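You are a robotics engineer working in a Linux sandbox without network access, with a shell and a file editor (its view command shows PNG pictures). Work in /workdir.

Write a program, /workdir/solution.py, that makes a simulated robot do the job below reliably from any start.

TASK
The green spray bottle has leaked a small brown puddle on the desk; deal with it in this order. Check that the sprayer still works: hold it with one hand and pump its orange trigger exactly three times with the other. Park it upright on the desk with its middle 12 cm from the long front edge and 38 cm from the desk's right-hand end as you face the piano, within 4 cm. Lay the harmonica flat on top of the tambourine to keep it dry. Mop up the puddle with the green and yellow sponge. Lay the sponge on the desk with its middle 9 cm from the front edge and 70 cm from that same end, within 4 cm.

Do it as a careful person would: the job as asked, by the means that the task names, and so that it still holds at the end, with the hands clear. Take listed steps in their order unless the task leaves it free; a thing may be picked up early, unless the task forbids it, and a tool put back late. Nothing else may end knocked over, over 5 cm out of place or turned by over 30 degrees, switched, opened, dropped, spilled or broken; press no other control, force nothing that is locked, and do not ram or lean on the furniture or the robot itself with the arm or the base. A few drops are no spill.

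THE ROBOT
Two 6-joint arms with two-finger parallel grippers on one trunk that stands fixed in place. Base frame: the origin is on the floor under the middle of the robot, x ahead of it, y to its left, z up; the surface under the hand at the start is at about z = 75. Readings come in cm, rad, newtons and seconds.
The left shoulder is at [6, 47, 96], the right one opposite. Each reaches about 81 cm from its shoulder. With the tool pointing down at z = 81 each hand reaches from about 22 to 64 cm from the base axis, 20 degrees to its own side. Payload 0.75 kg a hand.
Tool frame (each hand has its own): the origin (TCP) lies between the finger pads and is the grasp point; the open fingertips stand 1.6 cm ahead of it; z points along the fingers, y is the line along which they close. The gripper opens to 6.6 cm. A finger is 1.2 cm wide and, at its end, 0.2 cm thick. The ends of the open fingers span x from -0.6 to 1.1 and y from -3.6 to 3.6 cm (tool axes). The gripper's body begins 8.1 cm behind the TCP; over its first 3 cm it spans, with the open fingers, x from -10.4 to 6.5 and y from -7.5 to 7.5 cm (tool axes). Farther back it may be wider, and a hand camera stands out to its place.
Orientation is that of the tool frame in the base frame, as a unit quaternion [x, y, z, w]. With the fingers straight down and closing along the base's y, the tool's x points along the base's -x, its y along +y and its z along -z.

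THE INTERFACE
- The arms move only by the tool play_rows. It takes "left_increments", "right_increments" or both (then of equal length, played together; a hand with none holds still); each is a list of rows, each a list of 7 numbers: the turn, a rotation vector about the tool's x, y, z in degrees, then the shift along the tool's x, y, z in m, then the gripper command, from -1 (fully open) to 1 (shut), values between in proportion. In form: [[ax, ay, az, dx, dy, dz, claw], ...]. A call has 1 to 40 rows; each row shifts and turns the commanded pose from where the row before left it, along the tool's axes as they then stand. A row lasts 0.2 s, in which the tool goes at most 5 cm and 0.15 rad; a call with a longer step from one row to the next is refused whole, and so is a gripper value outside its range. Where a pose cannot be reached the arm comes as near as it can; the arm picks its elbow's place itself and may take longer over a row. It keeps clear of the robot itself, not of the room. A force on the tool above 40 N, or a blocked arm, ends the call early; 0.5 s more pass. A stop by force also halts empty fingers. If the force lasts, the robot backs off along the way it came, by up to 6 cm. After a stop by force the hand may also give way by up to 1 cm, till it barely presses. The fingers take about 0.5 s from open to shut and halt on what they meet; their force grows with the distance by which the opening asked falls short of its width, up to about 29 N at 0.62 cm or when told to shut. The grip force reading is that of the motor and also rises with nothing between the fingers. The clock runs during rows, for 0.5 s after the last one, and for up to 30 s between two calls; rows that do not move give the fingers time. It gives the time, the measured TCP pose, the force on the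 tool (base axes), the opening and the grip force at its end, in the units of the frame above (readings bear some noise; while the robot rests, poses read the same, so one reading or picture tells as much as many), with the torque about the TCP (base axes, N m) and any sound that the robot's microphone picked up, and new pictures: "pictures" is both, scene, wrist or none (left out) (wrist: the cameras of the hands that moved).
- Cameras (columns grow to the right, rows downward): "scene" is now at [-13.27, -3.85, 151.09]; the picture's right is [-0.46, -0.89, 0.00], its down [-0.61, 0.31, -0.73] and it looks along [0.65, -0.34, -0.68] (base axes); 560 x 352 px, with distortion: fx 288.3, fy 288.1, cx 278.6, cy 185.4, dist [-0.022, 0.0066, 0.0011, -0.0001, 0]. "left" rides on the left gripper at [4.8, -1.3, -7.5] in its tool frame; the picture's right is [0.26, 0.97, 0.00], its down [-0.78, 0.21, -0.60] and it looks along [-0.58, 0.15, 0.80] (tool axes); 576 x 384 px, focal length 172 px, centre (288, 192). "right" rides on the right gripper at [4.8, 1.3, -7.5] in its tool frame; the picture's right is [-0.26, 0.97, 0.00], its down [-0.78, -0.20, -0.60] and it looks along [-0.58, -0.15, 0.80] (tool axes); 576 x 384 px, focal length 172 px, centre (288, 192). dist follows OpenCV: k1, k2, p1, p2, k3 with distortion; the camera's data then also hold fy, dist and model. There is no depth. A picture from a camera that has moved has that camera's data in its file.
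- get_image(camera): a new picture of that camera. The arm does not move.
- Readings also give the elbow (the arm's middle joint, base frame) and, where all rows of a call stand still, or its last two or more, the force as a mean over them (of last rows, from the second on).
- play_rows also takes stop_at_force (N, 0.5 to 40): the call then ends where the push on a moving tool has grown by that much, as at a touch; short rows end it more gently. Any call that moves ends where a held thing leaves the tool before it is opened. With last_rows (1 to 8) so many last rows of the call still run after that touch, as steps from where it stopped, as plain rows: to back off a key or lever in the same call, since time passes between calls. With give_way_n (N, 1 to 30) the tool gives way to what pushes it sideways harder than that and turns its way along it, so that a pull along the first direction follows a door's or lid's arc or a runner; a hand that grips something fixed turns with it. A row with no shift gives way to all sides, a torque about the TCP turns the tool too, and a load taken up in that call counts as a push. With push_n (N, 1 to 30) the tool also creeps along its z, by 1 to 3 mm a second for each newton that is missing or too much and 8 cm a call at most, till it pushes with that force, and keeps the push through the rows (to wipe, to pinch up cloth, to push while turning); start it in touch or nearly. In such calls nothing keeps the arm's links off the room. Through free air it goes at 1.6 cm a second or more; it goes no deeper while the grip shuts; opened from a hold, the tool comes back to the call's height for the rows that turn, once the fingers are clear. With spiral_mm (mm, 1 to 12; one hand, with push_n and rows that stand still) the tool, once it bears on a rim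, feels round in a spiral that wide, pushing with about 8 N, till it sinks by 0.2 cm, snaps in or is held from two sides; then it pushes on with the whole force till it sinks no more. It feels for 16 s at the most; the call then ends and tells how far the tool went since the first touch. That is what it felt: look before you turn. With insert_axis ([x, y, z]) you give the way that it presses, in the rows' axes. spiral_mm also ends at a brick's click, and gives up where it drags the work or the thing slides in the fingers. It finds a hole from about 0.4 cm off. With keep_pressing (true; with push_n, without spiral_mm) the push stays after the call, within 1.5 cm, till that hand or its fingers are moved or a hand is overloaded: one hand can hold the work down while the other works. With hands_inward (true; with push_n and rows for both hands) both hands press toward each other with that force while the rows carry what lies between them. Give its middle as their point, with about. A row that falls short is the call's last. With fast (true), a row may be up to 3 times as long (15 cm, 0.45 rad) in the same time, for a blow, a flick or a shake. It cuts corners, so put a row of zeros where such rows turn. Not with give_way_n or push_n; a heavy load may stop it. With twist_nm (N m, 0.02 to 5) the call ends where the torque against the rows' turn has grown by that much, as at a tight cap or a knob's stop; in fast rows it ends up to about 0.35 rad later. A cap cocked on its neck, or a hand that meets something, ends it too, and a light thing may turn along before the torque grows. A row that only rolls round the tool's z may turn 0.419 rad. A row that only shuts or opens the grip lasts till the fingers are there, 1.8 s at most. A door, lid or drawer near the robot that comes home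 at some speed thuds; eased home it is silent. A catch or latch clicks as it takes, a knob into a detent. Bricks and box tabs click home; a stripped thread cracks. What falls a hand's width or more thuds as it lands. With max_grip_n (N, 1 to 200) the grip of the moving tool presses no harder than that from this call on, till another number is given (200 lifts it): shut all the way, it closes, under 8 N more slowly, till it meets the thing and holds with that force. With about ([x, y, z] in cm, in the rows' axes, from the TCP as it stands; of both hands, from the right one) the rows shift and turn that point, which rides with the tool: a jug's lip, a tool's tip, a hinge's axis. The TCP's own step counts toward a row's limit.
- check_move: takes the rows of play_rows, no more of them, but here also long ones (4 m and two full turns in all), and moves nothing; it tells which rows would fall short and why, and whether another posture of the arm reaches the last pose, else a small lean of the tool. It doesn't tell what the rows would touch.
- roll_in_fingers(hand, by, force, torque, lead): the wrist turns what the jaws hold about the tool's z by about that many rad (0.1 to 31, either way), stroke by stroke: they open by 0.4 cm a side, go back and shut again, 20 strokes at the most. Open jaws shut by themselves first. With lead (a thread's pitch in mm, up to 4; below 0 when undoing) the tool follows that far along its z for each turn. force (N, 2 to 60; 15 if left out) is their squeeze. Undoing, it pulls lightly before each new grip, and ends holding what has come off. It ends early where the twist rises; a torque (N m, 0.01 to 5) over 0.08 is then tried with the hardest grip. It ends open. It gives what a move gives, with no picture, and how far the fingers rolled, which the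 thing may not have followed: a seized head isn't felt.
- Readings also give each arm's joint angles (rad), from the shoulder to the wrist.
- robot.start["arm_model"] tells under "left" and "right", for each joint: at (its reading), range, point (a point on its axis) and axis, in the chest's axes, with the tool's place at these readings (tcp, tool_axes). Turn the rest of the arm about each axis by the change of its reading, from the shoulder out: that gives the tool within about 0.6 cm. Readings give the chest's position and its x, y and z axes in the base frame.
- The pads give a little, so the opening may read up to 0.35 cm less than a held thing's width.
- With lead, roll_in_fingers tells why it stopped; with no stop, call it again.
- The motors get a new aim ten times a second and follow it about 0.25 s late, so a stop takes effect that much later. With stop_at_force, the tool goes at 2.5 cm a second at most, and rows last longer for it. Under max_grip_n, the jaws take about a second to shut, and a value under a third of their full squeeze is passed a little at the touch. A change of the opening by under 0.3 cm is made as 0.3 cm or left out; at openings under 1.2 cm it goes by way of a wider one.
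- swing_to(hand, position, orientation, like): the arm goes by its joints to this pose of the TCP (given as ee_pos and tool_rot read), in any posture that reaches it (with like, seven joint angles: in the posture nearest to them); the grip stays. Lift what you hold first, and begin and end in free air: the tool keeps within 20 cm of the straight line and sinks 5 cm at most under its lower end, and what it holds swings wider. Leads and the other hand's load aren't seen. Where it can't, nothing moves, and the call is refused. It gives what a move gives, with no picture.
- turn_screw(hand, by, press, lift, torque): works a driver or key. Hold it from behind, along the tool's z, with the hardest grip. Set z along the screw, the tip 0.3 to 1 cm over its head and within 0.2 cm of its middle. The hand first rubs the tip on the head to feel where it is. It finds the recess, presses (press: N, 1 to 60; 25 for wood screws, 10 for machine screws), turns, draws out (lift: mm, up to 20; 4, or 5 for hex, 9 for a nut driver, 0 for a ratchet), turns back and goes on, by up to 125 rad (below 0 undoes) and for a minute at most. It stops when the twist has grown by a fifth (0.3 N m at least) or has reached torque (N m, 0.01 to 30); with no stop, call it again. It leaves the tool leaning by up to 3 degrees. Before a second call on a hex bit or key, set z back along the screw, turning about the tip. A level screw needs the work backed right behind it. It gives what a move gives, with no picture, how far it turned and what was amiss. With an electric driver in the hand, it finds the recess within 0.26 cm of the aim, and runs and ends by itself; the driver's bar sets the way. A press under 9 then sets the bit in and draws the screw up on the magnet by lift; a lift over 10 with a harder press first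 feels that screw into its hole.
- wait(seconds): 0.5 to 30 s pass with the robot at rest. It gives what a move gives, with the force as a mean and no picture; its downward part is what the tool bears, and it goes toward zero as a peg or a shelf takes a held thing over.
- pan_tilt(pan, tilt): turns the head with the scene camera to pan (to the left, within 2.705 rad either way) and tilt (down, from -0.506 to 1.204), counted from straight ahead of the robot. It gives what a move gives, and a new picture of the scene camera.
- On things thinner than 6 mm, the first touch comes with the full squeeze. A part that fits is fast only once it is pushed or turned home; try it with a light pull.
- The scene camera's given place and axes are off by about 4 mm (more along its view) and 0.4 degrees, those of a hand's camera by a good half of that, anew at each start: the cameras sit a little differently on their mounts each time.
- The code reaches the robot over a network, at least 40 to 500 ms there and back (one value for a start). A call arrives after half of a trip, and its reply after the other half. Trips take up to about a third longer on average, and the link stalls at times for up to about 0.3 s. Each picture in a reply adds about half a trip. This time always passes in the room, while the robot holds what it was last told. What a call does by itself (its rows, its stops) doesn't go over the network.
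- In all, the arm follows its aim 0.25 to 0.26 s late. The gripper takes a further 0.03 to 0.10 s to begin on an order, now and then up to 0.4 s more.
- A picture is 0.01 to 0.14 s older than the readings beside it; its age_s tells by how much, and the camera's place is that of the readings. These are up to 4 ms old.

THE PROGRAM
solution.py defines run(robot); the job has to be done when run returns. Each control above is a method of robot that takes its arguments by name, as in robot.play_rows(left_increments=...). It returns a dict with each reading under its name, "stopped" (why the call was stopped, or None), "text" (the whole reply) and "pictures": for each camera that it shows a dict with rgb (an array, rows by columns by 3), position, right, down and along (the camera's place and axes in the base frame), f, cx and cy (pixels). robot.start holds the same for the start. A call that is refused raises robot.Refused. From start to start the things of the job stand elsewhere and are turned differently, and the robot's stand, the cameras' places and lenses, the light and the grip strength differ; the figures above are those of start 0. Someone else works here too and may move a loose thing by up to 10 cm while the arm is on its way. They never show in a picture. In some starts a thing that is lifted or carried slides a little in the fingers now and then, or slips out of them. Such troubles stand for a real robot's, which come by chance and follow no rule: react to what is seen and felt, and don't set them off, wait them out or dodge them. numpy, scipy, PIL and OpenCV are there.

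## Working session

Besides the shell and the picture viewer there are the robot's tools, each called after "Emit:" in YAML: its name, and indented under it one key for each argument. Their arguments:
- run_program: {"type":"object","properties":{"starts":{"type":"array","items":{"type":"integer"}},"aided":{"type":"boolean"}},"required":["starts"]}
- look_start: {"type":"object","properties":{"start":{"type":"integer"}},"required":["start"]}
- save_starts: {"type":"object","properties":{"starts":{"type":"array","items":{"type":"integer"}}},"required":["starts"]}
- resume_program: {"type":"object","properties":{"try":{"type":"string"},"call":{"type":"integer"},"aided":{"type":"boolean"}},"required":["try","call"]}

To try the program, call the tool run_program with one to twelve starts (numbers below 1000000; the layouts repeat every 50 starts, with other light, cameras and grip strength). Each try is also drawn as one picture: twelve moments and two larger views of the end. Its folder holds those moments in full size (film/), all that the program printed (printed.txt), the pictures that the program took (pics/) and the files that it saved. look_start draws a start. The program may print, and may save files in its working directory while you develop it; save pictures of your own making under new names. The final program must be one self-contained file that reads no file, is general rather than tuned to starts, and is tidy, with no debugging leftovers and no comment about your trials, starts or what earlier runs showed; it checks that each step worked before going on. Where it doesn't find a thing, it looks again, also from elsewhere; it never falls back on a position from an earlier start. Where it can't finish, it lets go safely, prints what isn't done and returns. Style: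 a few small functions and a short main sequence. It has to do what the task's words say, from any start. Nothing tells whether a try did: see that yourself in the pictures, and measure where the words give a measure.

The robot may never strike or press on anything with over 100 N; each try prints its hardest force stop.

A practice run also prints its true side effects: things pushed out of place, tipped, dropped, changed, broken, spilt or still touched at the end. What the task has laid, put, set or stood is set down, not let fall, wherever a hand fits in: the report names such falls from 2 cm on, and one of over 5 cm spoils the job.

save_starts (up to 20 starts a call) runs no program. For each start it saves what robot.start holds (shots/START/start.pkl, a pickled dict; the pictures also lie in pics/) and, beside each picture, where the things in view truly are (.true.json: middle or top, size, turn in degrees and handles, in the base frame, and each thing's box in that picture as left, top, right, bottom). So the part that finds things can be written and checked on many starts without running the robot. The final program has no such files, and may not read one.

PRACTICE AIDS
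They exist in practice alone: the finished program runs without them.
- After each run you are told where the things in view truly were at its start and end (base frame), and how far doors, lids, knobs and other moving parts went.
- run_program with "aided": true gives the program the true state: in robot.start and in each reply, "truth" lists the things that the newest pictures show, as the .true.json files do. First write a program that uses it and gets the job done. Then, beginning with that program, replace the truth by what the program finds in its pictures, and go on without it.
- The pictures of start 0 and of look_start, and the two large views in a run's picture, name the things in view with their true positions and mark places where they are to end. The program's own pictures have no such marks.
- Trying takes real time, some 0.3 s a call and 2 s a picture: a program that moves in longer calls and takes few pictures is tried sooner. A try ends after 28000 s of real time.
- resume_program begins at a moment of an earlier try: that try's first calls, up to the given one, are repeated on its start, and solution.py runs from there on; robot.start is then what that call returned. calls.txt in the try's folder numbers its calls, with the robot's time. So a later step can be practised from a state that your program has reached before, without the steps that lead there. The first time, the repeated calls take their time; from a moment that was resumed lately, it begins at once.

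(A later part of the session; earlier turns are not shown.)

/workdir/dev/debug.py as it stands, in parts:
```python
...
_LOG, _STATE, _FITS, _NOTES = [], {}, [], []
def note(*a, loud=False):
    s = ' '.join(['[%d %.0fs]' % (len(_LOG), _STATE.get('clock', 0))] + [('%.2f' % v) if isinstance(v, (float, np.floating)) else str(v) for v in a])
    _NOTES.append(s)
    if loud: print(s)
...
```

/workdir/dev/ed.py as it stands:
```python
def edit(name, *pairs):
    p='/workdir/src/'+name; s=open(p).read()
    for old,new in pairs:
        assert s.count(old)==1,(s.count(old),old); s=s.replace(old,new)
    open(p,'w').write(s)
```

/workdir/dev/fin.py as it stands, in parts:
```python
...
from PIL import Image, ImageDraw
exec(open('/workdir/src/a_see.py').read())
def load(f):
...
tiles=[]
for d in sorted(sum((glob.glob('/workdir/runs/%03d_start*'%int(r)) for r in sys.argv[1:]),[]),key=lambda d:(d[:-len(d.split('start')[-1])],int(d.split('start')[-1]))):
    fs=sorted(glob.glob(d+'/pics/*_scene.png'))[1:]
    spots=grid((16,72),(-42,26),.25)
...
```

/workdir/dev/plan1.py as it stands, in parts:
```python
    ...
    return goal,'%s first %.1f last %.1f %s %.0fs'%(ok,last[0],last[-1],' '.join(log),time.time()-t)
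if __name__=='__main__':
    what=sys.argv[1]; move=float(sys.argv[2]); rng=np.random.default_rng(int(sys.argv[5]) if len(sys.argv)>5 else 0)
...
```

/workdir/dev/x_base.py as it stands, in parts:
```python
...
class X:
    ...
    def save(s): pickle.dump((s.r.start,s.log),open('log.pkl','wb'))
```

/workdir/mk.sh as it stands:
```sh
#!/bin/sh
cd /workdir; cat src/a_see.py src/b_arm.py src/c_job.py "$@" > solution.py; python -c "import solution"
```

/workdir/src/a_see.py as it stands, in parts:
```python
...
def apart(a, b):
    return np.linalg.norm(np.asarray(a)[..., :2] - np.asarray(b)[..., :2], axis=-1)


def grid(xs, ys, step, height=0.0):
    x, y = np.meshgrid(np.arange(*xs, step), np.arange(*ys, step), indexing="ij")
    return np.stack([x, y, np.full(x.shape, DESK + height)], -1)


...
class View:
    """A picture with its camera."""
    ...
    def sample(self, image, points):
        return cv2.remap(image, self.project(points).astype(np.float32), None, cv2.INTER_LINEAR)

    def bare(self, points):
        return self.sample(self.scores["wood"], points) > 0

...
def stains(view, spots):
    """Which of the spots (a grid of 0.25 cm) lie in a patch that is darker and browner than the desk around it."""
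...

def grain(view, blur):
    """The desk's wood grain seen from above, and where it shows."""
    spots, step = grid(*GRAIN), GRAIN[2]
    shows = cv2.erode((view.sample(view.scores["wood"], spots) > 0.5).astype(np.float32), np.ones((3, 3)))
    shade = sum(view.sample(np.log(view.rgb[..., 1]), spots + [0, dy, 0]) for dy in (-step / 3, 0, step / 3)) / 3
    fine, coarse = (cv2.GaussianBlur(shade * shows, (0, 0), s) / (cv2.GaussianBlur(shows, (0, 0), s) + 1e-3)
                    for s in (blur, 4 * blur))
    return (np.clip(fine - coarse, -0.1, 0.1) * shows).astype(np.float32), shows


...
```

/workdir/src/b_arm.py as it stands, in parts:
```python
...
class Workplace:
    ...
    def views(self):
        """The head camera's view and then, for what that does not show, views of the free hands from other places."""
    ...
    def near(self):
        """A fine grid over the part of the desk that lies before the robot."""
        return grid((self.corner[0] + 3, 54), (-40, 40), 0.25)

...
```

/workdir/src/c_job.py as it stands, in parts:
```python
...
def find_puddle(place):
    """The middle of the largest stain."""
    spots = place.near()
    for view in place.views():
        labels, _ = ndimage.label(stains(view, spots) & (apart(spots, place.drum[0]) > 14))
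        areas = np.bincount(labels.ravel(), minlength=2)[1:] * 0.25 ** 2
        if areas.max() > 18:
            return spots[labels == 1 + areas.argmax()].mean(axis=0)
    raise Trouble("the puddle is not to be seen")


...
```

View /workdir/tmp/a.png

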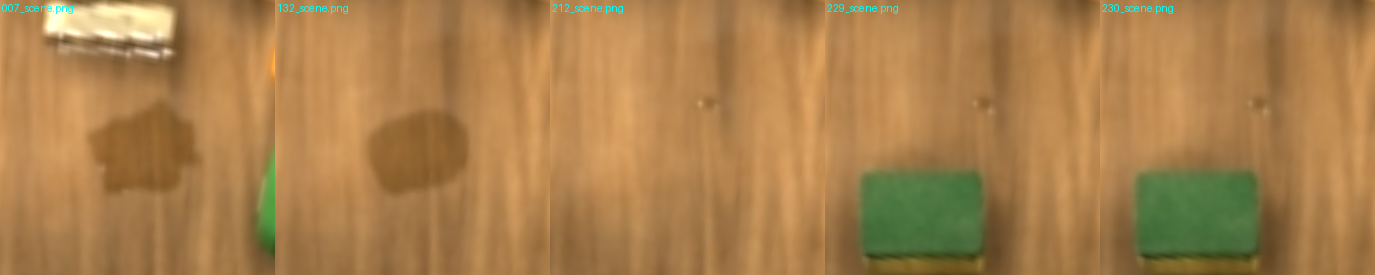

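View /workdir/tmp/b.png

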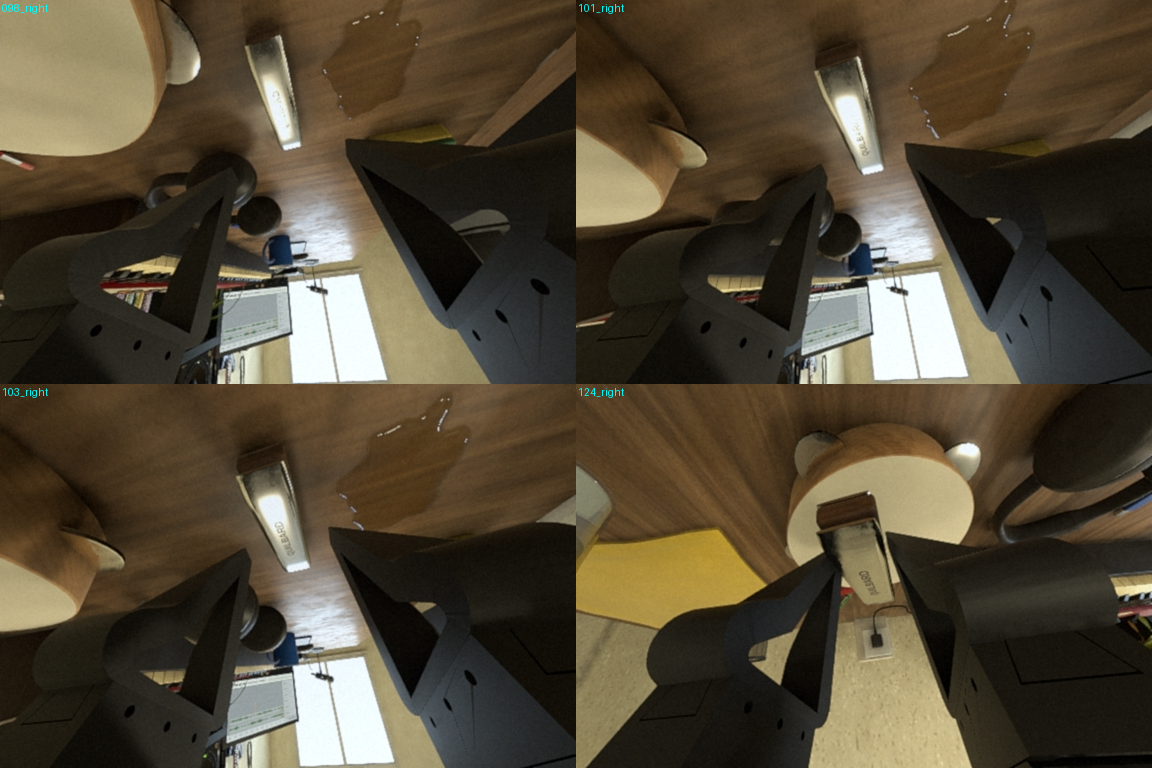

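```bash
cd /workdir && cat > dev/drops.py <<'E'
"""Close-ups of the puddle's place in the last head picture."""
import sys,glob,json
import numpy as np
from PIL import Image, ImageDraw
exec(open('/workdir/src/a_see.py').read())
def load(f):
    p=json.load(open(f[:-4]+'.json')); p['rgb']=np.array(Image.open(f).convert('RGB')); return p
def puddle(fs):
    spots=grid((26,46),(-16,14),.25); best=(0,)
    for f in fs:
        lab,_=ndimage.label(stains(View(load(f)),spots)); a=np.bincount(lab.ravel(),minlength=2)[1:]/16
        if 30<a.max()<48: best=(a.max(),spots[lab==1+a.argmax()].mean(axis=0),f)
    return best
if __name__=='__main__':
    tiles=[]
    for d in sorted(sum((glob.glob('/workdir/runs/%03d_start*'%int(r)) for r in sys.argv[1:]),[])):
        fs=sorted(glob.glob(d+'/pics/*_scene.png'))[1:]
        b=puddle(fs)
        if not b[0]: print('none',d); continue
        f=fs[-4] if fs.index(b[2])<len(fs)-4 else fs[-1]
        v=View(load(f)); spots=grid((-8,8),(-8,8),.1)+b[1]*[1,1,0]
        im=Image.fromarray(np.clip((v.sample(v.rgb,spots)-25)*1.9,0,255).astype(np.uint8)[::-1,::-1]); ImageDraw.Draw(im).text((2,2),d.split('/')[-1].replace('start',''),fill=(0,255,255)); tiles.append(np.array(im))
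    while len(tiles)%10: tiles.append(np.zeros_like(tiles[0]))
    Image.fromarray(np.vstack([np.hstack(tiles[i:i+10]) for i in range(0,len(tiles),10)])).save('/workdir/tmp/a.png')
E
python dev/drops.py 30 32 33 34 35 36
```

```text
(no output)
```

View /workdir/tmp/a.png

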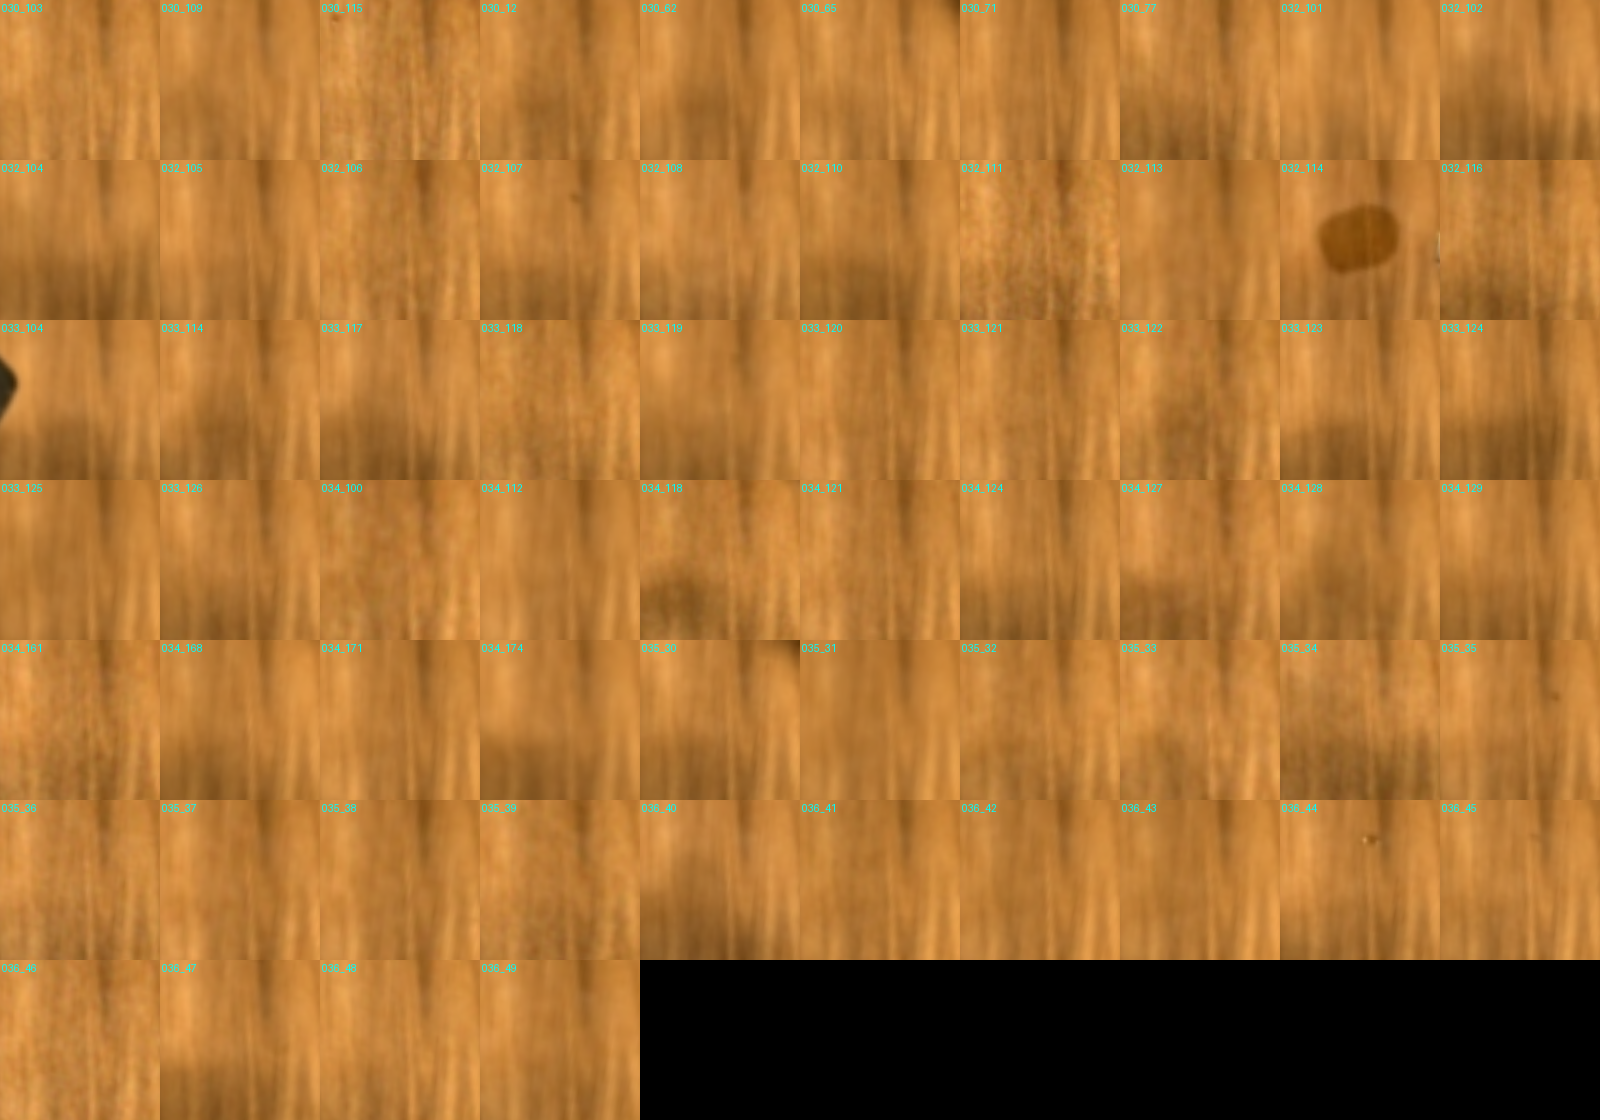

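```bash
cd /workdir && n=$(grep -n "stains" runs/032_start107/notes.txt | head -1 | cut -d: -f1); tail -n +$n runs/032_start107/notes.txt | head -48 | cut -c1-190; for r in 035_start35 036_start44 036_start45 032_start107; do ls runs/$r/pics | grep png | tail -12 | tr '\n' ' '; echo; done
```

```text
[116 270s] stains 63.06
[116 270s] fit 116 sponge [41.4  14.35 75.  ] [50.  0.  0.] q 0.87
[116 270s] plan left slack 3.80 grip [-3.2 -1.7  2.6] z [-0.18 -0.18 -0.97] camhigh 0.26 goal [35.69  0.31 75.  ] [45.  0.  0.]
[119 288s] lens [ 0.03 -0.02 -0.22] 0.91
[119 288s] reg [ 0.84 -0.48 -0.41] [ 0.38 -0.14 -0.3 ] 0.86
[119 288s] fit 119 sponge [41.19 14.3  75.  ] [49.  0.  0.] q 0.93
[120 290s]   approach l [40.91  9.42 82.44] miss [-0.42  0.25 -0.34] lag [ 0.3 -0.2  0.8] F [ 4. -3.  6.] w 6.58 0.00
[121 290s] lens [ 0.07 -0.12 -0.22] 0.92
[121 290s] fit 121 sponge [41.28 14.24 75.  ] [49.  0.  0.] q 0.94
[122 292s]   approach l [40.57  9.67 80.88] miss [ 0.   -0.06  0.02] lag [ 0.3 -0.1  0.8] F [ 3. -3.  5.] w 6.58 0.20
[123 292s] lens [ 0.02 -0.06 -0.25] 0.92
[123 292s] fit 123 sponge [41.2  14.25 75.  ] [50.  0.  0.] q 0.92
[123 292s]   approach l [40.57  9.67 80.88] miss [-0.06 -0.05  0.02] lag [ 0.3 -0.1  0.8] F [ 3. -3.  5.] w 6.58 0.20
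[127 297s]   lower l [40.51  9.51 77.69] -> 0.09 lag [ 0.3 -0.3  0.8] F [ 4. -3.  6.] w 6.58 0.10
[132 303s]   approach l [40.32 10.85 77.73] miss [ 0.1  -0.14 -0.13] lag [-0.6  0.5 -1.5] F [ 1.  0. -8.] w 6.58 0.10
[133 306s]   jaws l [40.47 10.62 77.98] -> None lag [-0.5  0.3 -1.2] F [ 5. -6.  1.] w 0.55 20.80
[134 308s]   approach l [40.41 10.73 81.27] miss [ 0.07 -0.12  0.33] lag [-0.5  0.4 -1.6] F [ -1.   2. -10.] w 0.33 32.70
[136 312s]   approach l [34.62 -3.21 81.6 ] miss [ 0.01  0.06 -0.  ] lag [-0.   0.2  0.4] F [-10.  18.   2.] w 0.33 32.60
[144 321s]   lower l [34.63 -3.35 77.63] -> 0.03 lag [ 0.1 -0.8  1.5] F [  5. -10.   9.] w 0.33 32.80
[146 323s]   approach l [36.24 -3.37 77.54] miss [ 0.39  0.22 -0.04] lag [-1.3 -1.2  1.5] F [-15.  14.  13.] w 0.33 32.60
[152 330s]   approach l [36.19 -1.63 77.53] miss [-0.15 -0.11 -0.03] lag [0.6 0.  1.3] F [-11.  20.  10.] w 0.30 33.50
[154 333s]   approach l [34.5  -1.17 77.51] miss [ 0.13  0.02 -0.01] lag [ 1.5 -0.7  1.6] F [ 16. -18.   8.] w 0.30 33.20
[156 335s]   approach l [32.96 -1.53 77.48] miss [ 0.25 -0.21  0.02] lag [1.8 0.2 1.2] F [ 2. 13.  9.] w 0.33 32.80
[161 340s]   approach l [32.37 -3.54 77.45] miss [0.26 0.39 0.05] lag [-0.3 -1.4  1.5] F [  6. -20.   9.] w 0.30 32.90
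[163 343s]   approach l [33.47 -4.33 77.49] miss [-0.26 -0.24  0.01] lag [-0.4 -0.5  1.1] F [-14.  20.  10.] w 0.30 32.90
[164 344s]   approach l [34.64 -5.02 77.5 ] miss [-0.01 -0.13 -0.  ] lag [-0.4 -0.4  0.9] F [-14.  21.   9.] w 0.30 32.90
[165 345s]   approach l [35.85 -4.81 77.54] miss [ 0.19  0.24 -0.04] lag [-0.6 -0.6  1.1] F [-14.  19.   8.] w 0.28 33.40
[168 349s]   approach l [37.62 -3.48 77.45] miss [ 0.01  0.33 -0.1 ] lag [-0.6 -1.9  1.7] F [  8. -22.   7.] w 0.28 32.90
[172 353s]   approach l [36.87 -0.63 77.44] miss [-0.12 -0.4  -0.09] lag [ 1.5 -0.4  1.5] F [ 9. -6. 10.] w 0.30 33.50
[173 355s]   approach l [34.91 -0.31 77.45] miss [-0.28  0.16 -0.1 ] lag [ 1.8 -0.6  1.7] F [ 17. -17.   9.] w 0.30 32.80
[175 357s]   approach l [32.57 -0.96 77.43] miss [-0.07 -0.07 -0.08] lag [ 2.5 -0.2  1.7] F [ 18. -11.  10.] w 0.30 33.40
[181 364s]   approach l [31.61 -3.5  77.27] miss [0.02 0.35 0.08] lag [-0.4 -1.5  1.6] F [  5. -19.   9.] w 0.30 32.80
[184 368s]   approach l [32.89 -5.21 77.28] miss [-0.39 -0.06  0.07] lag [ 0.  -0.1  1.2] F [-12.  22.  14.] w 0.30 32.50
[186 370s]   approach l [34.54 -6.5  77.33] miss [0.09 0.35 0.02] lag [-0.5 -0.5  1. ] F [-15.  22.   9.] w 0.30 33.50
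[187 372s]   approach l [36.56 -5.58 77.45] miss [ 0.19  0.31 -0.1 ] lag [-0.7 -0.8  1.1] F [-16.  18.   8.] w 0.30 32.90
[194 380s]   approach l [36.59 -5.73 81.51] miss [-0.03  0.13  0.09] lag [ 0.2 -0.4  0.9] F [ 3. -6.  5.] w 0.28 32.60
[195 385s]   approach l [34.46 16.78 81.54] miss [0.17 0.07 0.06] lag [-0.2 -0.1 -0.8] F [ 12. -11.  -6.] w 0.28 32.90
[196 386s] fit 196 spray bottle [ 32.1  -27.09  75.  ] [-102.    0.    0.] q 0.55
[196 386s] stains 21.62
[196 386s] plan left slack 3.46 grip [-3.2 -1.7  2.6] z [-0.18 -0.18 -0.97] camhigh 0.26 goal [29.25  4.25 75.  ] [-15.   0.   0.]
[196 386s]   approach l [34.45 16.8  81.54] miss [-0.05  0.02  0.06] lag [-0.2 -0.  -0.8] F [ 11. -11.  -5.] w 0.28 33.00
[198 394s]   approach l [25.71  3.4  81.71] miss [ 0.01  0.04 -0.11] lag [0.2 0.1 0.4] F [-6. 12.  4.] w 0.28 32.60
[206 402s]   lower l [25.69  3.12 77.15] -> 0.35 lag [ 0.3 -1.1  1.9] F [ 2. -4. 16.] w 0.30 33.00
[207 404s]   relax l [25.72  3.25 77.79] -> None lag [ 0.   0.1 -0.1] F [-6. 11.  0.] w 0.28 32.60
[208 407s]   jaws l [25.74  3.23 77.83] -> None lag [ 0.1  0.1 -0. ] F [-6.  8.  0.] w 6.60 0.00
[209 410s]   nudge l [25.57  3.63 82.19] -> True lag [-0.1  0.5 -1.7] F [-0.  0. -9.] w 6.60 0.10
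[210 412s]   nudge l [25.65  3.56 88.22] -> True lag [-0.   0.4 -1.6] F [ -1.   1. -10.] w 6.60 0.00
[213 425s] fit 213 spray bottle [ 32.07 -27.08  75.  ] [-102.    0.    0.] q 0.55
104_right.png 107_right.png 119_right.png 135_scene.png 136_scene.png 139_left.png 141_left.png 143_left.png 199_scene.png 215_scene.png 216_scene.png 217_scene.png 
097_right.png 099_right.png 114_right.png 132_scene.png 133_scene.png 136_left.png 138_left.png 140_left.png 212_scene.png 228_scene.png 229_scene.png 230_scene.png 
146_right.png 148_right.png 159_right.png 173_scene.png 174_scene.png 177_left.png 180_left.png 182_left.png 236_scene.png 253_scene.png 254_scene.png 255_scene.png 
110_right.png 112_right.png 125_right.png 142_scene.png 143_scene.png 147_left.png 149_left.png 151_left.png 229_scene.png 247_scene.png 248_scene.png 249_scene.png 
```

```bash
cd /workdir && cat > dev/drops2.py <<'E'
import sys,glob,pickle,os
sys.path.insert(0,'/workdir/dev')
from drops import *
if not os.path.exists('/workdir/tmp/drops.pkl'):
    data=[]
    for d in sorted(sum((glob.glob('/workdir/runs/%03d_start*'%r) for r in (30,32,33,34,35,36)),[])):
        fs=sorted(glob.glob(d+'/pics/*_scene.png'))[1:]; b=puddle(fs)
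        if b[0] and fs.index(b[2])<len(fs)-4: data.append((d.split('/')[-1],b[1],load(fs[-4])))
    pickle.dump(data,open('/workdir/tmp/drops.pkl','wb'))
data=pickle.load(open('/workdir/tmp/drops.pkl','rb'))
res=[]
for name,c,p in data:
    v=View(p); spots=grid((-9,9),(-9,9),.25)+c*[1,1,0]
    L=v.sample(np.log(v.rgb),spots)
    row=[]
    for ch in (L[...,2],L.mean(-1),L[...,1]+L[...,2]):
        s=cv2.GaussianBlur(ch,(0,0),1.0)
        # darker than the wood before and behind it along the grain
        e=np.minimum(np.roll(s,5,0),np.roll(s,-5,0))-s
        m=apart(spots,c)<5.5
        sd=1.48*np.median(np.abs((s-0.5*(np.roll(s,5,0)+np.roll(s,-5,0)))[m]))
        k=np.argmax(e[m]); row.append((e[m][k],e[m][k]/sd,(spots[m][k]-c)[:2].round(1)))
    res.append((name,row))
for j in range(3):
    print('--',j)
    for name,row in sorted(res,key=lambda r:-r[1][j][1])[:9]: print(name,'%.3f z %.1f'%row[j][:2],row[j][2])
E
python dev/drops2.py
```

```text
-- 0
036_start44 0.235 z 9.4 [ 4.  -1.2]
035_start35 0.166 z 7.2 [ 2.2 -3.5]
032_start107 0.137 z 5.8 [ 4.2 -1.5]
033_start121 0.102 z 4.3 [-3.   2.8]
030_start12 0.074 z 3.9 [-3.   1.8]
036_start41 0.084 z 3.5 [2.  0.8]
033_start119 0.063 z 3.5 [ 4.  -1.5]
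030_start62 0.058 z 3.2 [-3.   3.2]
036_start48 0.067 z 3.2 [-1.2 -5. ]
-- 1
036_start44 0.165 z 9.5 [ 4.  -1.2]
035_start35 0.116 z 7.2 [ 2.2 -3.5]
032_start107 0.098 z 6.0 [ 4.2 -1.5]
033_start121 0.062 z 4.1 [-3.  3.]
030_start12 0.052 z 3.9 [-3.   1.8]
030_start62 0.041 z 3.5 [-3.  2.]
033_start119 0.043 z 3.4 [ 4.  -1.5]
036_start45 0.047 z 3.3 [ 4.2 -1.5]
034_start127 0.060 z 3.3 [ 2.8 -2.8]
-- 2
036_start44 0.376 z 9.2 [ 4.  -1.2]
035_start35 0.270 z 7.4 [ 2.2 -3.5]
032_start107 0.221 z 5.7 [ 4.2 -1.5]
033_start121 0.156 z 4.3 [-3.  3.]
030_start12 0.128 z 4.3 [-3.   1.8]
030_start62 0.097 z 3.5 [-2.8  1.8]
036_start41 0.129 z 3.4 [2.  0.8]
033_start119 0.100 z 3.4 [ 4.  -1.5]
036_start48 0.104 z 3.1 [-1.5 -5. ]
```

```bash
cd /workdir && cp -r src src_v35 && python - <<'E'
import sys
sys.path.insert(0,'dev')
from ed import edit
edit('a_see.py',('''def grain(view, blur):''','''def drops(view, spots, region):
    """Which of the spots in a region lie in a dot that is clearly darker than the wood before and behind it."""
    shade = cv2.GaussianBlur(view.sample(np.log(view.rgb[..., 2]), spots), (0, 0), 1)
    before, behind = (np.roll(shade, cells, axis=0) - shade for cells in (5, -5))
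    return region & (np.minimum(before, behind) > 3.4 * np.median(np.abs(before + behind)[region]))


def grain(view, blur):'''))
edit('c_job.py',('''    spots = place.near()
    for view in place.views() if place.rubs else []:
        if view.bare(spots)[apart(spots, place.puddle) < 4].mean() > 0.9:
            wet = spots[stains(view, spots) & (apart(spots, place.puddle) < 5.5)]
            place.wet = wet.mean(axis=0) if len(wet) else place.puddle
            return len(wet) * 0.25 ** 2 < 0.5 * place.rubs
''','''    spots = place.near()
    for view in place.views() if place.rubs else []:
        distance = apart(spots, place.puddle)
        if view.bare(spots)[distance < 4].mean() > 0.9:
            wet = spots[stains(view, spots) & (distance < 5.5) | drops(view, spots, distance < 5.5)]
            place.wet = (wet.mean(axis=0) + place.puddle) / 2 if len(wet) else place.puddle
            return len(wet) * 0.25 ** 2 <= 0.5 * (place.rubs - 1)
'''))
E
python - <<'E'
import sys,pickle
sys.path.insert(0,'/workdir/dev')
from drops import *
import drops as D
ns={}; exec(open('/workdir/src/a_see.py').read(),ns)
for name,c,p in pickle.load(open('/workdir/tmp/drops.pkl','rb')):
    spots=grid((21,54),(-40,40),.25); v=ns['View'](p); reg=apart(spots,c)<5.5
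    n=ns['drops'](v,spots,reg).sum(); m=(stains(v,spots)&reg).sum()
    if n or m: print(name,n,m)
E
cat > dev/force.py <<'E'
_drops = drops
def drops(view, spots, region):
    out = _drops(view, spots, region); note('drops', out.sum(), loud=True)
    if not _STATE.get('forced') and not out.any():
        _STATE['forced'] = True
        out = apart(spots, spots[region].mean(axis=0) + [4, -1.4, 0]) < 0.3
    _STATE['forced'] = True
    return out
E
./mk.sh dev/debug.py dev/force.py
```

```text
032_start107 5 0
035_start35 10 0
036_start44 9 0
```

Emit:
run_program:
  starts: [44,35,107,30]

```text
start 44: the program ran to its end; ended at 389 s after 217 calls; force stops 0; side effects: none; picture: runs/037_start44/film.png
truly, at the start (base frame, cm): plant mister middle [28.1, -12.0, 86.2], turned -50.0 degrees; plant mister trigger middle [26.1, -9.6, 93.0], turned to -0.0 degrees (shut 0.0, open 20.0); desk front strip top [31.5, 50.0, 75.0], turned -90.0 degrees; harmonica middle [43.0, 2.8, 76.0], turned -94.0 degrees; tambourine middle [55.5, -14.1, 77.4], turned -90.0 degrees; sponge middle [34.3, 25.8, 76.6]; wireless headphones middle [56.0, 12.0, 78.7], turned -90.0 degrees; yellow memory stick middle [60.5, 25.0, 75.4], turned -90.0 degrees; blue memory stick middle [60.5, 29.0, 75.4], turned -90.0 degrees; water jug middle [53.0, -37.0, 82.2], turned 110.0 degrees; b six piano key middle [76.8, 13.6, 83.8], turned to -0.0 degrees (shut 0.0, open 2.0); a six piano key middle [76.9, 16.1, 83.7], turned to -0.0 degrees (shut 0.0, open 2.0); g six piano key middle [77.0, 18.6, 83.7], turned to -0.0 degrees (shut 0.0, open 2.0); c seven piano key middle [77.6, 11.4, 83.7], turned to -0.0 degrees (shut 0.0, open 2.0); f six piano key middle [77.1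, 21.1, 83.7], turned to -0.0 degrees (shut 0.0, open 2.0); e six piano key middle [77.4, 23.0, 83.7], turned to -0.0 degrees (shut 0.0, open 2.0)
truly, at the end (base frame, cm): plant mister middle [30.2, -28.8, 86.2], turned 60.0 degrees; plant mister trigger middle [28.6, -31.5, 93.0], turned to -0.0 degrees (shut 0.0, open 20.0); desk front strip top [31.5, 50.0, 75.0], turned -90.0 degrees; harmonica middle [53.7, -14.6, 80.9], turned -152.0 degrees; tambourine middle [55.5, -14.1, 77.4], turned -90.0 degrees; sponge middle [27.4, 3.9, 76.6]; water jug middle [53.0, -37.0, 82.2], turned 110.0 degrees; water bottle middle [47.2, -60.8, 85.6], turned -90.0 degrees; mug middle [56.0, 47.0, 79.7], turned -60.0 degrees; blue memory stick middle [60.5, 29.0, 75.4], turned -90.0 degrees; wireless headphones middle [56.0, 12.0, 78.7], turned -90.0 degrees; yellow memory stick middle [60.5, 25.0, 75.4], turned -90.0 degrees
truly, parts that move: plant mister trigger turns from 0 (shut) to 20 (open) degrees: -0 at the start, -0 to 20 on the way, -0 at the end; b six piano key turns from 0 (shut) to 2 (open) degrees: -0 at the start, -0 to -0 on the way, -0 at the end; a six piano key turns from 0 (shut) to 2 (open) degrees: -0 at the start, -0 to -0 on the way, -0 at the end; g six piano key turns from 0 (shut) to 2 (open) degrees: -0 at the start, -0 to -0 on the way, -0 at the end; c seven piano key turns from 0 (shut) to 2 (open) degrees: -0 at the start, -0 to -0 on the way, -0 at the end; f six piano key turns from 0 (shut) to 2 (open) degrees: -0 at the start, -0 to -0 on the way, -0 at the end; e six piano key turns from 0 (shut) to 2 (open) degrees: -0 at the start, -0 to -0 on the way, -0 at the end; d six piano key turns from 0 (shut) to 2 (open) degrees: -0 at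 the start, -0 to -0 on the way, -0 at the end
[162 302s] drops 0
[199 345s] drops 0
All done; the trigger clicked 3 times.

start 35: the program ran to its end; ended at 452 s after 227 calls; force stops 0; side effects: none; picture: runs/037_start35/film.png
truly, at the start (base frame, cm): plant mister middle [22.3, -13.2, 86.2], turned -151.0 degrees; plant mister trigger middle [25.0, -11.7, 93.0], turned to -0.0 degrees (shut 0.0, open 20.0); desk front strip top [31.5, 50.0, 75.0], turned -90.0 degrees; harmonica middle [42.0, 0.0, 76.0], turned -90.0 degrees; tambourine middle [55.5, -14.0, 77.4], turned -90.0 degrees; sponge middle [24.3, 15.8, 76.6]; lid middle [47.2, -60.8, 96.0], turned -90.0 degrees; water bottle middle [47.2, -60.8, 85.6], turned -90.0 degrees; water jug middle [53.0, -37.0, 82.2], turned 110.0 degrees; wireless headphones middle [56.0, 12.0, 78.7], turned -90.0 degrees; yellow memory stick middle [60.4, 25.0, 75.4], turned -90.0 degrees; blue memory stick middle [60.4, 29.0, 75.4], turned -90.0 degrees
truly, at the end (base frame, cm): plant mister middle [31.1, -28.2, 86.2], turned 75.0 degrees; plant mister trigger middle [30.3, -31.2, 93.0], turned to -0.0 degrees (shut 0.0, open 20.0); desk front strip top [31.5, 50.0, 75.0], turned -90.0 degrees; harmonica middle [55.0, -14.9, 80.9], turned -166.0 degrees; tambourine middle [55.5, -14.0, 77.4], turned -90.0 degrees; sponge middle [27.4, 4.5, 76.6]; water jug middle [53.0, -37.0, 82.2], turned 110.0 degrees; water bottle middle [47.2, -60.8, 85.6], turned -90.0 degrees; mug middle [56.0, 47.0, 79.7], turned -60.0 degrees; blue memory stick middle [60.4, 29.0, 75.4], turned -90.0 degrees; wireless headphones middle [56.0, 12.0, 78.7], turned -90.0 degrees; yellow memory stick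 middle [60.4, 25.0, 75.4], turned -90.0 degrees
truly, parts that move: plant mister trigger turns from 0 (shut) to 20 (open) degrees: -0 at the start, -0 to 20 on the way, -0 at the end; c seven piano key turns from 0 (shut) to 2 (open) degrees: -0 at the start, -0 to -0 on the way, -0 at the end; b six piano key turns from 0 (shut) to 2 (open) degrees: -0 at the start, -0 to -0 on the way, -0 at the end; a six piano key turns from 0 (shut) to 2 (open) degrees: -0 at the start, -0 to -0 on the way, -0 at the end; g six piano key turns from 0 (shut) to 2 (open) degrees: -0 at the start, -0 to -0 on the way, -0 at the end; f six piano key turns from 0 (shut) to 2 (open) degrees: -0 at the start, -0 to -0 on the way, -0 at the end; e six piano key turns from 0 (shut) to 2 (open) degrees: -0 at the start, -0 to -0 on the way, -0 at the end; d six piano key turns from 0 (shut) to 2 (open) degrees: -0 at the start, -0 to -0 on the way, -0 at the end
[168 347s] drops 0
[210 405s] drops 0
All done; the trigger clicked 3 times.

start 107: the program ran to its end; ended at 495 s after 255 calls; force stops 0; side effects: none; picture: runs/037_start107/film.png
truly, at the start (base frame, cm): plant mister middle [31.6, -15.5, 86.2], turned 120.0 degrees; plant mister trigger middle [33.2, -18.2, 93.0], turned to -0.0 degrees (shut 0.0, open 20.0); desk front strip top [31.5, 50.0, 75.0], turned -90.0 degrees; harmonica middle [42.0, 0.0, 76.0], turned -90.0 degrees; tambourine middle [55.5, -14.1, 77.4], turned -90.0 degrees; sponge middle [39.3, 14.0, 76.6]; water jug middle [53.0, -37.0, 82.2], turned 110.0 degrees; lid middle [47.2, -60.8, 96.0], turned -90.0 degrees; water bottle middle [47.2, -60.8, 85.6], turned -90.0 degrees; wireless headphones middle [56.0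, 12.0, 78.7], turned -90.0 degrees; pencil middle [70.5, -8.5, 75.4], turned -97.0 degrees
truly, at the end (base frame, cm): plant mister middle [30.4, -28.1, 86.2], turned 75.0 degrees; plant mister trigger middle [29.6, -31.0, 93.0], turned to -0.0 degrees (shut 0.0, open 20.0); desk front strip top [31.5, 50.0, 75.0], turned -90.0 degrees; harmonica middle [54.5, -13.8, 80.9], turned -175.0 degrees; tambourine middle [55.5, -14.1, 77.4], turned -90.0 degrees; sponge middle [26.9, 4.1, 76.6]; water jug middle [53.0, -37.0, 82.2], turned 110.0 degrees; water bottle middle [47.2, -60.8, 85.6], turned -90.0 degrees; mug middle [56.0, 47.0, 79.7], turned -60.0 degrees; wireless headphones middle [56.0, 12.0, 78.7], turned -90.0 degrees; blue memory stick middle [60.5, 29.0, 75.4], turned -90.0 degrees; yellow memory stick middle [60.5, 25.0, 75.4], turned -90.0 degrees
truly, parts that move: plant mister trigger turns from 0 (shut) to 20 (open) degrees: -0 at the start, -0 to 20 on the way, -0 at the end; c seven piano key turns from 0 (shut) to 2 (open) degrees: -0 at the start, -0 to -0 on the way, -0 at the end; b six piano key turns from 0 (shut) to 2 (open) degrees: -0 at the start, -0 to -0 on the way, -0 at the end; a six piano key turns from 0 (shut) to 2 (open) degrees: -0 at the start, -0 to -0 on the way, -0 at the end; a sharp six piano key turns from 0 (shut) to 2 (open) degrees: -0 at the start, -0 to -0 on the way, -0 at the end; g six piano key turns from 0 (shut) to 2 (open) degrees: -0 at the start, -0 to -0 on the way, -0 at the end
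[187 374s] drops 0
[238 444s] drops 0
All done; the trigger clicked 3 times.

start 30: the program ran to its end; ended at 539 s after 270 calls; force stops 0; side effects: none; picture: runs/037_start30/film.png
truly, at the start (base frame, cm): plant mister middle [32.3, -17.4, 86.2], turned -121.0 degrees; plant mister trigger middle [33.9, -14.7, 93.0], turned to -0.0 degrees (shut 0.0, open 20.0); desk front strip top [31.5, 50.0, 75.0], turned -90.0 degrees; harmonica middle [38.6, 10.8, 76.0], turned 153.0 degrees; tambourine middle [51.1, -13.0, 77.4], turned -87.0 degrees; sponge middle [31.5, 22.4, 76.6]; water jug middle [53.0, -37.0, 82.2], turned 110.0 degrees; wireless headphones middle [56.0, 12.0, 78.7], turned -90.0 degrees; pencil middle [70.5, -8.5, 75.4], turned -97.0 degrees
truly, at the end (base frame, cm): plant mister middle [31.0, -28.3, 86.2], turned 74.0 degrees; plant mister trigger middle [30.2, -31.2, 93.0], turned to -0.0 degrees (shut 0.0, open 20.0); desk front strip top [31.5, 50.0, 75.0], turned -90.0 degrees; harmonica middle [50.3, -13.6, 80.9], turned -9.0 degrees; tambourine middle [51.2, -13.2, 77.4], turned -86.0 degrees; sponge middle [27.4, 4.1, 76.6]; water jug middle [53.0, -37.0, 82.2], turned 110.0 degrees; water bottle middle [47.2, -60.8, 85.6], turned -90.0 degrees; mug middle [56.0, 47.0, 79.7], turned -60.0 degrees; blue memory stick middle [60.5, 29.0, 75.4], turned -90.0 degrees; wireless headphones middle [56.0, 12.0, 78.7], turned -90.0 degrees; yellow memory stick middle [60.5, 25.0, 75.4], turned -90.0 degrees
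truly, parts that move: plant mister trigger turns from 0 (shut) to 20 (open) degrees: -0 at the start, -0 to 20 on the way, -0 at the end; b six piano key turns from 0 (shut) to 2 (open) degrees: -0 at the start, -0 to -0 on the way, -0 at the end; a six piano key turns from 0 (shut) to 2 (open) degrees: -0 at the start, -0 to -0 on the way, -0 at the end; g six piano key turns from 0 (shut) to 2 (open) degrees: -0 at the start, -0 to -0 on the way, -0 at the end; c seven piano key turns from 0 (shut) to 2 (open) degrees: -0 at the start, -0 to -0 on the way, -0 at the end; f six piano key turns from 0 (shut) to 2 (open) degrees: -0 at the start, -0 to -0 on the way, -0 at the end; e six piano key turns from 0 (shut) to 2 (open) degrees: -0 at the start, -0 to -0 on the way, -0 at the end; d six piano key turns from 0 (shut) to 2 (open) degrees: -0 at the start, -0 to -0 on the way, -0 at the end
[84] Trying to lay the harmonica on the tambourine: the harmonica has moved.
[216 454s] drops 0
[253 497s] drops 0
All done; the trigger clicked 3 times.
```

```bash
cd /workdir && ./mk.sh && cp solution.py final_v38.py && md5sum solution.py && awk 'length>120{print FNR": "length}' solution.py; grep -c "pickle\|_NOTES\|forced\|open(" solution.py; wc -l solution.py; diff final_v35.py solution.py
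```

```text
741808f14fd966ffb02e8a94cd3a825e  solution.py
0
1038 solution.py
341a342,348
> def drops(view, spots, region):
>     """Which of the spots in a region lie in a dot that is clearly darker than the wood before and behind it."""
>     shade = cv2.GaussianBlur(view.sample(np.log(view.rgb[..., 2]), spots), (0, 0), 1)
>     before, behind = (np.roll(shade, cells, axis=0) - shade for cells in (5, -5))
>     return region & (np.minimum(before, behind) > 3.4 * np.median(np.abs(before + behind)[region]))
> 
> 
981,984c988,992
<         if view.bare(spots)[apart(spots, place.puddle) < 4].mean() > 0.9:
<             wet = spots[stains(view, spots) & (apart(spots, place.puddle) < 5.5)]
<             place.wet = wet.mean(axis=0) if len(wet) else place.puddle
<             return len(wet) * 0.25 ** 2 < 0.5 * place.rubs
---
>         distance = apart(spots, place.puddle)
>         if view.bare(spots)[distance < 4].mean() > 0.9:
>             wet = spots[stains(view, spots) & (distance < 5.5) | drops(view, spots, distance < 5.5)]
>             place.wet = (wet.mean(axis=0) + place.puddle) / 2 if len(wet) else place.puddle
>             return len(wet) * 0.25 ** 2 <= 0.5 * (place.rubs - 1)
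```

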